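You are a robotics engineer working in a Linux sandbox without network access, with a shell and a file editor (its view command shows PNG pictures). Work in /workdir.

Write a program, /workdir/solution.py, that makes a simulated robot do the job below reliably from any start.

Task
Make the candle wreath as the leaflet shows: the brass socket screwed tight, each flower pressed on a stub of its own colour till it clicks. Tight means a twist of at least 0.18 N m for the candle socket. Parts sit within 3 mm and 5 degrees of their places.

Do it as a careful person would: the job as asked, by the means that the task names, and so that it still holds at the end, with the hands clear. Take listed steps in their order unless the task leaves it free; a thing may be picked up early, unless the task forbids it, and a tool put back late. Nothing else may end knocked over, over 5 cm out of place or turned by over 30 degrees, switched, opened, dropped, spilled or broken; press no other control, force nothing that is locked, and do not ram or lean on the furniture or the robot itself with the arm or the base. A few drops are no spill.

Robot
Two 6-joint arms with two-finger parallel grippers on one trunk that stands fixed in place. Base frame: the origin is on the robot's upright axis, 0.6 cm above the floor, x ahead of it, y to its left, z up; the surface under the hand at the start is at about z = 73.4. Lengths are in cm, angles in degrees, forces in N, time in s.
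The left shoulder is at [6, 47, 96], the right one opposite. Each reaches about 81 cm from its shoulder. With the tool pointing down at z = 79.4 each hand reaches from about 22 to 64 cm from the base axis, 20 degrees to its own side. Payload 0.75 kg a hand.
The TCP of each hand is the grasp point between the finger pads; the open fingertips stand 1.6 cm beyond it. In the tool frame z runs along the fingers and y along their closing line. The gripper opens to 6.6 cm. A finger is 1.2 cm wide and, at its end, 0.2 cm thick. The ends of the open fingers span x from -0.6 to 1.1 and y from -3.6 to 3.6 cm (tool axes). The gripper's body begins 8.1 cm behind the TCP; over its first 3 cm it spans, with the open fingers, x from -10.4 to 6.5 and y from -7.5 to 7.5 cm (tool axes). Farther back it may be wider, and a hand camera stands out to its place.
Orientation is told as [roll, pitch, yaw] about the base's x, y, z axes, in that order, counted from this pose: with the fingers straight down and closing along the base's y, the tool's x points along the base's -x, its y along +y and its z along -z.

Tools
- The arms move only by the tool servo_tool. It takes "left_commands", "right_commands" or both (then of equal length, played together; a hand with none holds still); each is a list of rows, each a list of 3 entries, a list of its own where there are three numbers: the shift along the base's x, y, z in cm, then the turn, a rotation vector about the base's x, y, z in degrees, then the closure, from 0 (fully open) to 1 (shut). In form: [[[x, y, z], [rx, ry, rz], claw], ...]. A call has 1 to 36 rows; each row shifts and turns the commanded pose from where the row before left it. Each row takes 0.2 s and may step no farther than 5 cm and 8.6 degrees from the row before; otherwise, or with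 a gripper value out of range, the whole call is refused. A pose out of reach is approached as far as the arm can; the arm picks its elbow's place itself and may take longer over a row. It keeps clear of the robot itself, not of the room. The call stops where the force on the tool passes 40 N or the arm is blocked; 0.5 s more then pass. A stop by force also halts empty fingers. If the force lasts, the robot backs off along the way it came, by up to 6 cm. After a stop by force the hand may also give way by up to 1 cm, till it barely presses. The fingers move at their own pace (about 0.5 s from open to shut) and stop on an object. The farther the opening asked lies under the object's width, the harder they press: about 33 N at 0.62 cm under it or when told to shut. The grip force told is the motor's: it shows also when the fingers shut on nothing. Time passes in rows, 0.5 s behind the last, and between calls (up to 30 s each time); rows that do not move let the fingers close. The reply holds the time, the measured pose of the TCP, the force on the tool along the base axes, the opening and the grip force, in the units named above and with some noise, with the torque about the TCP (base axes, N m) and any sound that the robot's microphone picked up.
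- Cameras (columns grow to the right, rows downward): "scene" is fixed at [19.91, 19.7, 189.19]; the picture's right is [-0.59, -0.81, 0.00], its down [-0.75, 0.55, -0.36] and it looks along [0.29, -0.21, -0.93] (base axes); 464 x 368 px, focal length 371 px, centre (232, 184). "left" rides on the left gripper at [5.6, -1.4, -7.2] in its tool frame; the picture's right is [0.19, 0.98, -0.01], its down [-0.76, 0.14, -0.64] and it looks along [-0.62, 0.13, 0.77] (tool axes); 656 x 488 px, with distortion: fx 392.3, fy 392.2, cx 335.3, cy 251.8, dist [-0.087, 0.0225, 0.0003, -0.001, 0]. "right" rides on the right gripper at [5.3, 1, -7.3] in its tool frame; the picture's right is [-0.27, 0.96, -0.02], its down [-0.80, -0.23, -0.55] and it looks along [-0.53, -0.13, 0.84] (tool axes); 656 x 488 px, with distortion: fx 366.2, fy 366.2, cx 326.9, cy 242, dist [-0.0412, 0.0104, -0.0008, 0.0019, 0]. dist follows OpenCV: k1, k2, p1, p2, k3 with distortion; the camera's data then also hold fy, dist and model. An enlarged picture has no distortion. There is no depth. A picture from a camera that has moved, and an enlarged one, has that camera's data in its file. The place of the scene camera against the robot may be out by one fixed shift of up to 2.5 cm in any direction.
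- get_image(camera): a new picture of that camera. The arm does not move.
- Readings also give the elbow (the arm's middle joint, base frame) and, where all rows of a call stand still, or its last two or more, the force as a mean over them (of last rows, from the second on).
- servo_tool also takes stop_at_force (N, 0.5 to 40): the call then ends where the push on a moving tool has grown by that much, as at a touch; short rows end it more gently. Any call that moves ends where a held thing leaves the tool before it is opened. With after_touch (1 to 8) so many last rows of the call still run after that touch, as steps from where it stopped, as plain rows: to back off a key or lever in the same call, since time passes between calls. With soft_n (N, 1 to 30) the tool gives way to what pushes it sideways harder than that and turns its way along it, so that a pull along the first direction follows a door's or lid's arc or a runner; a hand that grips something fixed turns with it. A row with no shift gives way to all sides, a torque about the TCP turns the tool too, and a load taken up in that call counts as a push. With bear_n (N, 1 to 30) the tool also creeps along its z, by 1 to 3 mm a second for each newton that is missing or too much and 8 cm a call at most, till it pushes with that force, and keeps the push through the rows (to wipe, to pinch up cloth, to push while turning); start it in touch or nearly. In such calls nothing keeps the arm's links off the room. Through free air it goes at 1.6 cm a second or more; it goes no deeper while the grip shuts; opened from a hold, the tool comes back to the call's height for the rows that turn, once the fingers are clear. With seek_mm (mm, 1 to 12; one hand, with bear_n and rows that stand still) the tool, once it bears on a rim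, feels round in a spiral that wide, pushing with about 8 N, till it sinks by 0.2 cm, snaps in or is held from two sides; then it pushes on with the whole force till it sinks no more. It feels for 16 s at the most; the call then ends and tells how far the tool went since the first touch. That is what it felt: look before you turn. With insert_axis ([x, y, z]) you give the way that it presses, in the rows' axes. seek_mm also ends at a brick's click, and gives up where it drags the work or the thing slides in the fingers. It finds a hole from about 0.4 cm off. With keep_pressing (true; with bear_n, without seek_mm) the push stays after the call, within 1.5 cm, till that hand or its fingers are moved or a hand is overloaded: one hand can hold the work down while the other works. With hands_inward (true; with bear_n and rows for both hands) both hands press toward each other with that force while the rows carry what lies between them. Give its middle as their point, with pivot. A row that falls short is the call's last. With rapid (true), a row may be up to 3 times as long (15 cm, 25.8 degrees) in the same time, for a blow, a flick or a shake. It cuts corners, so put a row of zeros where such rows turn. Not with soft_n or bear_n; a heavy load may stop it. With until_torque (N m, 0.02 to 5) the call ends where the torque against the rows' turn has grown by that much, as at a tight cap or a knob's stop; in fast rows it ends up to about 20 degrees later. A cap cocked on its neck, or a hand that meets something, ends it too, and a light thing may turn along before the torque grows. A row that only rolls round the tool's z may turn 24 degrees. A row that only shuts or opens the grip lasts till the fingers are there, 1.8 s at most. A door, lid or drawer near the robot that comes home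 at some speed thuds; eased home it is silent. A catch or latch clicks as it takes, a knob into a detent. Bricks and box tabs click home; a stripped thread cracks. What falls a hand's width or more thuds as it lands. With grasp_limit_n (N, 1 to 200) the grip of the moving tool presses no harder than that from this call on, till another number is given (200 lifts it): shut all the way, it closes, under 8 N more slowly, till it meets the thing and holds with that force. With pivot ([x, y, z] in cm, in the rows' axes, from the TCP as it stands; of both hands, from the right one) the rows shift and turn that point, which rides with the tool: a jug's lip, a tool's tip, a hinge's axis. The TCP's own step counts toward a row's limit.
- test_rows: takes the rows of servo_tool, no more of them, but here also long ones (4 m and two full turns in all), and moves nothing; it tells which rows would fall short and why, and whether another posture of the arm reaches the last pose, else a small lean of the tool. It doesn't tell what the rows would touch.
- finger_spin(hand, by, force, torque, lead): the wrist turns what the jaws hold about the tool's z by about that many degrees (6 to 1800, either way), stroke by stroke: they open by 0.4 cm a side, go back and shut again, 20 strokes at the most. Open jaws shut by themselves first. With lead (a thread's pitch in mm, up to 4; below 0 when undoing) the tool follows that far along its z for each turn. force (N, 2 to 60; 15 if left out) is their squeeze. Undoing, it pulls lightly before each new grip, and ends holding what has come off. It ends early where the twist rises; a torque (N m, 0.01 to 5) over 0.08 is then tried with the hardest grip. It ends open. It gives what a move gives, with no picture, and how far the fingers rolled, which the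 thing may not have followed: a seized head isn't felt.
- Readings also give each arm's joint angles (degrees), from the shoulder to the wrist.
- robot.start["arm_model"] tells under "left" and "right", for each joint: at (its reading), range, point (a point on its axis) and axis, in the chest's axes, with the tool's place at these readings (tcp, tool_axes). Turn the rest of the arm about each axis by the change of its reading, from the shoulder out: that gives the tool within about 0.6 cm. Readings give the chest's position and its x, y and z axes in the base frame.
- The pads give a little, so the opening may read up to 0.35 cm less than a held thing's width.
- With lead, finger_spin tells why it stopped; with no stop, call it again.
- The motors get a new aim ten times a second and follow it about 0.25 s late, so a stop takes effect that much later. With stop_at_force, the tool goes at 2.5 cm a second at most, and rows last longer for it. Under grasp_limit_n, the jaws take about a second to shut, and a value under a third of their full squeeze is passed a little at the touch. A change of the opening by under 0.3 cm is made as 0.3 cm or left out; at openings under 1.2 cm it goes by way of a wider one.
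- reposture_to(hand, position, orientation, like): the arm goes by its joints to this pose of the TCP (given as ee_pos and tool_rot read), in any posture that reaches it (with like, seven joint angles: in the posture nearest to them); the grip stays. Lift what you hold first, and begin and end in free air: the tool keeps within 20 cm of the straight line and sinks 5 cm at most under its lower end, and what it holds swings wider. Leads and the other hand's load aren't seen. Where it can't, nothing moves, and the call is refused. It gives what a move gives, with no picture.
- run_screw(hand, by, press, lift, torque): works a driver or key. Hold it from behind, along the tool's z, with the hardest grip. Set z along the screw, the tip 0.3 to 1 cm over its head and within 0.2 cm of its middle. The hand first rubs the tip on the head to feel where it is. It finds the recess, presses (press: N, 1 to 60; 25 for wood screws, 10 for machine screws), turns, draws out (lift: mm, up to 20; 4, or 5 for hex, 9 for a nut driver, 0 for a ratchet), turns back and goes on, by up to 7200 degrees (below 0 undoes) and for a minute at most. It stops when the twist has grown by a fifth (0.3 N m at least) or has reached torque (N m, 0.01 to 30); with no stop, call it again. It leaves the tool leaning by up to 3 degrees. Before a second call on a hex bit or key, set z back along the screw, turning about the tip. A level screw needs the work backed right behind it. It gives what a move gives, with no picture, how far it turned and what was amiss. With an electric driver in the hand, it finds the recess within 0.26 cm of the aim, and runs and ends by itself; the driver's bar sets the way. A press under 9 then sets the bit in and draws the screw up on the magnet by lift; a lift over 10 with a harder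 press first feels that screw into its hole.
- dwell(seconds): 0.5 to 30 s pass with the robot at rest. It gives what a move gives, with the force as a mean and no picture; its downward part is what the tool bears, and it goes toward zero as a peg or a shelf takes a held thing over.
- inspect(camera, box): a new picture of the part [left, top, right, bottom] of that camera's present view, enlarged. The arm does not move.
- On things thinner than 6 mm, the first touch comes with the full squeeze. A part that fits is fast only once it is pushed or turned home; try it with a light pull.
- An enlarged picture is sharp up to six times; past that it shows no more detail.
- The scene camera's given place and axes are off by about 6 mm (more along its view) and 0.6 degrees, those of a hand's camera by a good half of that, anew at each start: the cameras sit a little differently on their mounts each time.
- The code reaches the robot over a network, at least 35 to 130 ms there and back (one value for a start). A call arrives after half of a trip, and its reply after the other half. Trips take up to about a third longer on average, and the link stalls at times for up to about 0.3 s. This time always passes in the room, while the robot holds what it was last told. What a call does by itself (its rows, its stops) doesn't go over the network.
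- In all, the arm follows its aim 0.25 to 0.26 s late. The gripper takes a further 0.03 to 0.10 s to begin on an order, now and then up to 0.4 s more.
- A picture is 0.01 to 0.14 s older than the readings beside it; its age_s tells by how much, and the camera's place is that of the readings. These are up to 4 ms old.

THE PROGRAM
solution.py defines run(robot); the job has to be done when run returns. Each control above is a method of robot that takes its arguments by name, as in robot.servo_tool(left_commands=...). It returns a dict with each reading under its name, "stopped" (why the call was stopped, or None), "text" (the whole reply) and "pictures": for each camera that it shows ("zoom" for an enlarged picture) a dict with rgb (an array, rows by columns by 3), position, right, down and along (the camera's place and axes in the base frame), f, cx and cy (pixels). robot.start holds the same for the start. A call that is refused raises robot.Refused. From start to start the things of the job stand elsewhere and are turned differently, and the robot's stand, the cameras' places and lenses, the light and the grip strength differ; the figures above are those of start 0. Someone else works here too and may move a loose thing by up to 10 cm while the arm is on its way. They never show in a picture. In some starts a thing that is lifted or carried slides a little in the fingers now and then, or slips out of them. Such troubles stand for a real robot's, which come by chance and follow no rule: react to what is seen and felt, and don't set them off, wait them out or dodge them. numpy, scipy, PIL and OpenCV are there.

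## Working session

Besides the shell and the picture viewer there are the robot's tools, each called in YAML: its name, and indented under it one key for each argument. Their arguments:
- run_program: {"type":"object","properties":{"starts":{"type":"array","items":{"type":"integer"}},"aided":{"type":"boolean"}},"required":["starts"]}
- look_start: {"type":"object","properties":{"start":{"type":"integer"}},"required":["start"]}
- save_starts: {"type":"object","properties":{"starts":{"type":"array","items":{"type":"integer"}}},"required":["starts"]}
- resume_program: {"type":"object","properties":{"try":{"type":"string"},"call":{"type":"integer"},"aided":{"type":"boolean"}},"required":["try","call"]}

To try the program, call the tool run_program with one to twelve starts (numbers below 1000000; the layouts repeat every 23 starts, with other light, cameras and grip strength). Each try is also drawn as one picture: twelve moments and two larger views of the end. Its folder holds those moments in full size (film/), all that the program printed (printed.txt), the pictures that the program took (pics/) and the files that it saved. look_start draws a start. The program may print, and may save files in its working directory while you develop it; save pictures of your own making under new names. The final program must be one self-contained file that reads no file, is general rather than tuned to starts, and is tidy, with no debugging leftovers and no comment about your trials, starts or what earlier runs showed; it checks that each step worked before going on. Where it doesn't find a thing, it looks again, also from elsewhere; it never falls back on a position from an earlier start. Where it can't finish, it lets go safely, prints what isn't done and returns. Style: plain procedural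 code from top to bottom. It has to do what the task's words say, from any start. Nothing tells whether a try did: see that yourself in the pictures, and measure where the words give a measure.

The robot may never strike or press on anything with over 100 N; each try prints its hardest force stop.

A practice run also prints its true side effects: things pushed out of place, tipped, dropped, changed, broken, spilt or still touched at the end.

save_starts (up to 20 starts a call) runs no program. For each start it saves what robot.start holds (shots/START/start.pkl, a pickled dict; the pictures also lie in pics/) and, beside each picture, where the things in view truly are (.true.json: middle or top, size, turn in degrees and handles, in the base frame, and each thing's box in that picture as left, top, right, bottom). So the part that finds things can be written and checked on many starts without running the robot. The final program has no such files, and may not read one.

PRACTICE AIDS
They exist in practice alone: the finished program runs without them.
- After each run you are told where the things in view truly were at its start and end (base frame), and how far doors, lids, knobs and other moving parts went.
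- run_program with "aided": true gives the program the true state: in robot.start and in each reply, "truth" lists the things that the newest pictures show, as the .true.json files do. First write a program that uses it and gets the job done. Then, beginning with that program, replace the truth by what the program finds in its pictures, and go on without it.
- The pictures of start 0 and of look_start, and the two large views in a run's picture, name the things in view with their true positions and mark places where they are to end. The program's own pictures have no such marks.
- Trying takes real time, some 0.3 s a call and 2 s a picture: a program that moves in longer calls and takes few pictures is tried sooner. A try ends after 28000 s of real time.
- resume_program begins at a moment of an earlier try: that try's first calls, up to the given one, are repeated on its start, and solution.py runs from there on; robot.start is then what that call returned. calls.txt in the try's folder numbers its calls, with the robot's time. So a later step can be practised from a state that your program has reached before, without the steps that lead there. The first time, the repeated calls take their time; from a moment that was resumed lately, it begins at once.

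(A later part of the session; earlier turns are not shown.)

View /workdir/runs/057_start316/film.png

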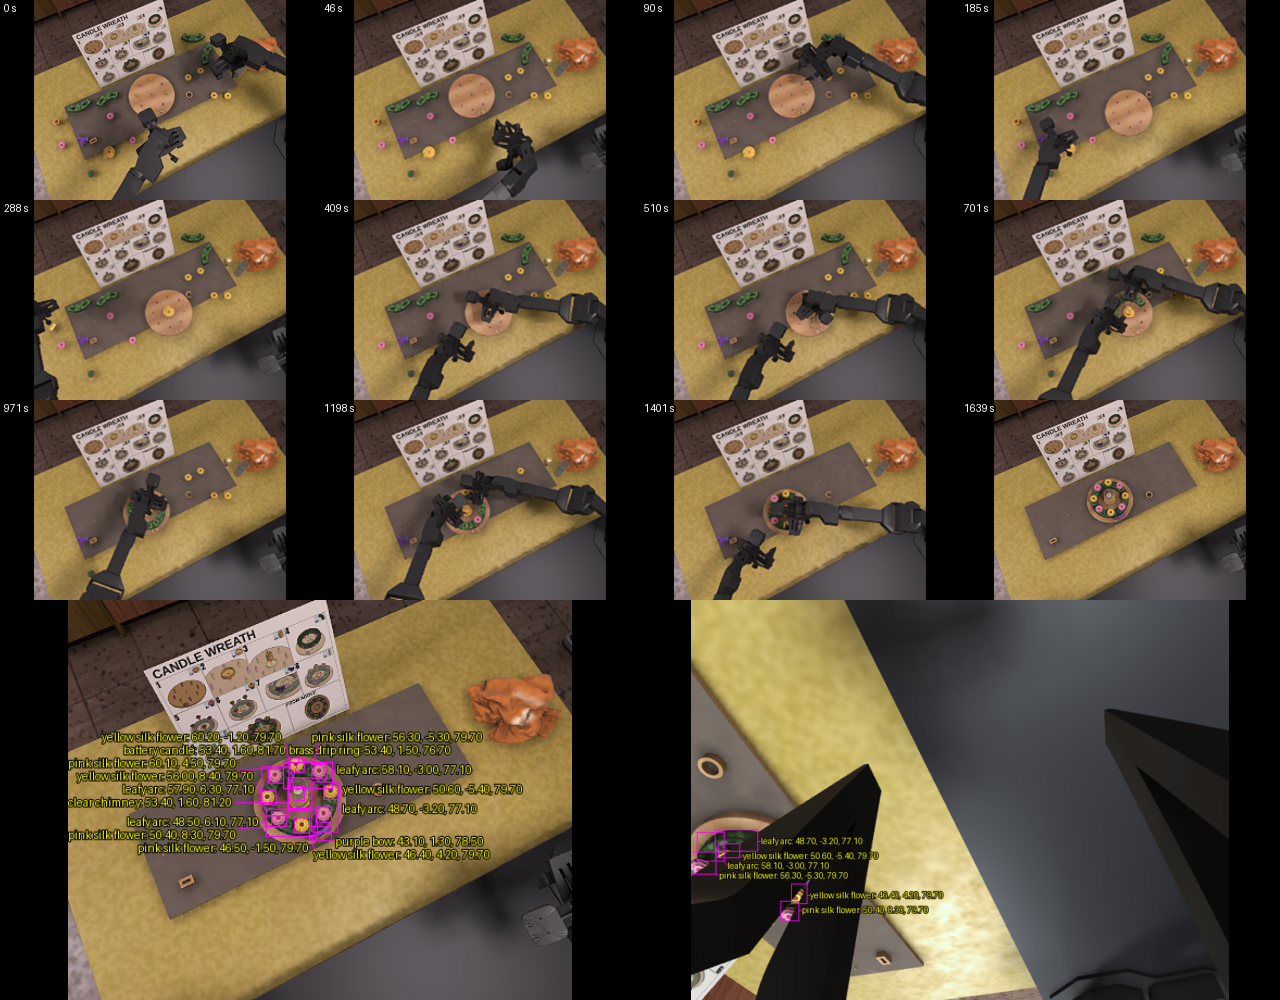

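```bash
cd /workdir && grep -n -i "tight\|twist" solution.py; sed -n 1868,1960p solution.py; sed -n 2095,2173p solution.py
```

```text
66:def twist(six):
72:def untwist(pose):
437:    state = np.zeros(7) if expected is None else np.r_[untwist(back @ pose @ inverse(expected) @ frame), 0]
451:            nudged = [moved(twist(step), local) for step in np.eye(6) * 1e-3] + [local * 1.001]
466:        pose = frame @ twist(change) @ np.diag([1 + change[6]] * 3 + [1]) @ back @ pose
587:        arm["twist"] = reply[hand + "_moment"][2]
636:        miss = untwist(inverse(arm["tool"]) @ tool_at(arm, last))
918:            arm.update(zero=zero, eye=arm["told_eye"] @ twist(eye), mount=SHOULDERS[arm["hand"]] @ twist(mount))
1527:    off = untwist(inverse(one) @ two)
1822:TIGHT, WRIST_FRICTION = 0.18, 0.1
1892:def tighten(job, arm):
1893:    """Turn on in small steps till the twist is high, stays low or the fingers slide down. Returns the twists read."""
1894:    twists, roll, top = np.zeros(1), arm["q"][5], arm["tool"][2, 3]
1895:    while len(twists) < (18 if twists.max() > TIGHT else 9) and np.sum(twists > 2 * TIGHT) < 2 and arm["tool"][2, 3] > top - 0.5:
1896:        roll += 2 * (twists[-1] < 2 * TIGHT)
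1898:        twists = np.append(twists, arm["twist"])
1899:    return list(twists)
1921:    """Turn the socket stroke by stroke till it is down on the ring and the twist passes the mark and the wrist's friction."""
1922:    part, base, twists = arm["load"], job["base"], []
1924:        free = not twists and turn_socket(job, arm, 0, 11)
1927:        if not free or arm["twist"] > TIGHT:
1928:            felt = tighten(job, arm)
1929:            twists = sorted(twists + felt) if max(felt) > TIGHT else []
1935:        if twists and np.mean(twists[-3:]) > TIGHT + WRIST_FRICTION and misfit(job, part, step["seat"])[1] < 0.15:
1936:            step["tight"] = True
1958:        if "tight" not in step:
1959:            return "is not tight"
2081:        off = untwist(inverse(berth) @ base["pose"]) / slack
    raise Trouble("the %s does not go in" % part["kind"])


def press_home(job, arm, step, seat):
    """Press the load down ever harder: a flower till it clicks, anything else till it is seen to be home."""
    part, pose = arm["load"], job["base"]["pose"] @ seat
    lower(job, arm, pose, height_over(part, pose), 0, 0.4)
    for force in range(4, 30, 4):
        if "snap" in job["heard"] or height_over(part, pose) < -0.6:
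            return
        push(job, arm, tool_for(arm, pose, height_over(part, pose)), moved(arm["tool"], PAD), force)
        if "flower" not in part["kind"]:
            measure_load(job, arm, watch_step(job, step))
            if misfit(job, part, step["seat"])[1] < 0.15:
                return


def turn_socket(job, arm, angle, force, **options):
    """Turn the socket clockwise while pressing it down, which keeps the base from turning along."""
    pose = arm["load"]["pose"]
    goal = turn(-Z * angle, place(pose)) @ turn_onto(pose[:3, 2], Z, place(pose)) @ arm["tool"]
    return push(job, arm, goal, place(pose), force, **options)


def tighten(job, arm):
    """Turn on in small steps till the twist is high, stays low or the fingers slide down. Returns the twists read."""
    twists, roll, top = np.zeros(1), arm["q"][5], arm["tool"][2, 3]
    while len(twists) < (18 if twists.max() > TIGHT else 9) and np.sum(twists > 2 * TIGHT) < 2 and arm["tool"][2, 3] > top - 0.5:
        roll += 2 * (twists[-1] < 2 * TIGHT)
        turn_socket(job, arm, roll - arm["q"][5], 8 - 6 * (top - arm["tool"][2, 3]))
        twists = np.append(twists, arm["twist"])
    return list(twists)


def measure_seated(job, step, views):
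    """Measure how a step's part sits on the base with the hands off it. Tells whether it is there."""
    part = step["part"]
    guess(job, part, views, place(part["pose"]), [0 * Z], np.outer(np.arange(-0.5, step["entry"], 0.1), Z))
    there = refit(job, part, views, [0.3] * 3 + [3] * 3).max() > SHOWN
    aside, height, angle = misfit(job, part, step["seat"])
    if there and aside < 0.7 and height < step["entry"] and angle < 15:
        part["seat"] = inverse(job["base"]["pose"]) @ part["pose"]
        return True
    return False


def over_socket(job, arm, foot, roll):
    """Set the open fingers round the socket, with the wrist on its axis and at this roll."""
    q = reach(arm, shift(foot + Z * (2.4 * job["size"] + PAD[2])) @ FINGERS_DOWN)
    glide(job, arm, [np.r_[q[:5], roll]], rest=1)


def screw_down(job, arm, step):
    """Turn the socket stroke by stroke till it is down on the ring and the twist passes the mark and the wrist's friction."""
    part, base, twists = arm["load"], job["base"], []
    for _ in range(14):
        free = not twists and turn_socket(job, arm, 0, 11)
        while free and arm["q"][5] < 105:
            free = turn_socket(job, arm, min(91, 122 - arm["q"][5]), 11, until_torque=0.15)
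        if not free or arm["twist"] > TIGHT:
            felt = tighten(job, arm)
            twists = sorted(twists + felt) if max(felt) > TIGHT else []
        base["pose"] = shift((place(part["pose"]) - place(base["pose"])) * [1, 1, 0]) @ base["pose"]
        open_hand(job, arm, 3.2 * job["size"] + 0.9)
        over_socket(job, arm, place(base["pose"]) + Z * part["seat"][2, 3], arm["q"][5])
        if not measure_seated(job, step, watch(job, place(base["pose"]), BASE_RADIUS, True)):
            raise Trouble("the socket is not seen on its stud")
        if twists and np.mean(twists[-3:]) > TIGHT + WRIST_FRICTION and misfit(job, part, step["seat"])[1] < 0.15:
            step["tight"] = True
            return
        centre = place(base["pose"]) + Z * part["seat"][2, 3]
        for roll in (arm["q"][5], *[arm["q"][5] % 30 - 150] * 2):
            over_socket(job, arm, centre, roll)
        work_jaws(job, arm, 0)
        arm["load"], arm["grip"] = part, inverse(arm["tool"]) @ shift(centre)
        part["pose"] = shift(centre)


def check(job, step):
    """Look whether a step's part sits right, and tell what is amiss. The socket may have shifted the ring."""
    part, views = step["part"], watch_step(job, step)
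    if not measure_seated(job, step, views):
        return "is not on its seat"
    aside, height, angle = misfit(job, part, step["seat"])
    if "flower" in step["kind"]:
        if "snap" not in job["heard"]:
            return "has not clicked"
    elif np.hypot(aside, height) > 0.28 or angle > 4.5:
        return "sits askew"
    if step["kind"] == "socket":
        if "tight" not in step:
            return "is not tight"
        ring = fitted_ring(job)
            for _ in range(3):
                move(job, arm, tool_for(arm, berth), 0.4)
            put_base(job, standing([*base["pose"][:2, 3], berth[2, 3]], heading(base["pose"][:3, 0])))
            open_hand(job, arm, carries[0]["loose"])
            withdraw(job, arm)
            watch(job, moved(base["pose"], -X * STUB_CIRCLE), 9)
    raise Trouble("the base does not slide to its place")


def leaflet_steps(job):
    """The steps in the leaflet's order. Each stub's colour is read from the scene picture."""
    size, home = job["size"], job["base"]["pose"]
    job["berth"], steady = choose_berth(job, 2), choose_berth(job, STUB_CIRCLE)
    way = place(steady) - place(home)
    last = shift(unit(way) * min(length(way), 2.2)) @ home
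    stubs = [toward(angle) * STUB_CIRCLE for angle in sorted(STUB_ANGLES, key=lambda angle: abs(wrapped(angle)))]
    shafts = moved(home, (np.array(stubs)[:, None] + np.outer(np.arange(1, 3.3, 0.2), Z)) * size)
    pinkness = (likeness(job["mosaic"], shafts, "pink") - likeness(job["mosaic"], shafts, "yellow")).mean(1)
    rows = [("ring", np.eye(4), STUD_TOP, 3.2, job["berth"]),
            ("socket", shift(Z * RING_FLOOR), STUD_TOP - RING_FLOOR, 3.0, job["berth"])]
    rows += [("arc", standing(toward(angle) * STUB_CIRCLE + Z * 0.06, angle), STUB_SHOULDER, 4.8, berth)
             for angle, berth in ((45, job["berth"]), (-45, job["berth"]), (135, steady), (-135, steady))]
    for kind, pink in (("pink flower", True), ("yellow flower", False)):
        rows += [(kind, shift(stub + Z * STUB_SHOULDER), STUB_TOP - STUB_SHOULDER, 3.0, steady)
                 for stub, hue in zip(stubs, pinkness) if (hue > np.median(pinkness)) == pink]
    rows += [("bow", standing(-X * SLOT_OUT + Z * (SLOT_TOP - 1.09), 90), 1.09, 3.0, last),
             ("candle", shift(Z * (RING_FLOOR + SOCKET_FLOOR)), 1.82, 3.6, last),
             ("chimney", shift(Z * RING_FLOOR), 1.09, 11.5, last)]
    return [{"kind": kind, "seat": shift(place(seat) * (size - 1)) @ seat, "entry": entry * size, "lift": lift, "berth": berth}
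            for kind, seat, entry, lift, berth in rows]


def do_step(job, step):
    """Carry out a step. After any trouble, let go, look the whole table over and try again."""
    job["failed"] = []
    for attempt in range(ATTEMPTS):
        try:
            if attempt:
                look_over(job)
            if "part" not in step or not second_look(job, step):
                slide_base(job, step["berth"])
                fit_part(job, step)
            return
        except (Trouble, ValueError, job["robot"].Refused) as trouble:
            print("Trying again:", trouble)
            job["failed"] += job["trying"]
    raise Trouble("the %s could not be fitted" % step["kind"])


def prepare(job):
    """Calibrate, find everything and list the steps."""
    for _ in range(3):
        try:
            survey(job, begin(job))
            return leaflet_steps(job)
        except (Trouble, ValueError, job["robot"].Refused) as trouble:
            print("Looking again:", trouble)
    raise Trouble("the kit could not be made out")


def finish(job):
    for _ in range(3):
        try:
            return clear_hands(job)
        except (Trouble, ValueError, job["robot"].Refused) as trouble:
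            print("The hands are not clear yet:", trouble)


def run(robot):
    job, steps = new_job(robot), [{"kind": "whole wreath"}]
    try:
        steps = prepare(job)
        while steps:
            do_step(job, steps[0])
            steps.pop(0)
        print("The wreath is done.")
    except Trouble as trouble:
        print("Stopped: %s. Not done: %s." % (trouble, ", ".join(step["kind"] for step in steps)))
    finish(job)
```

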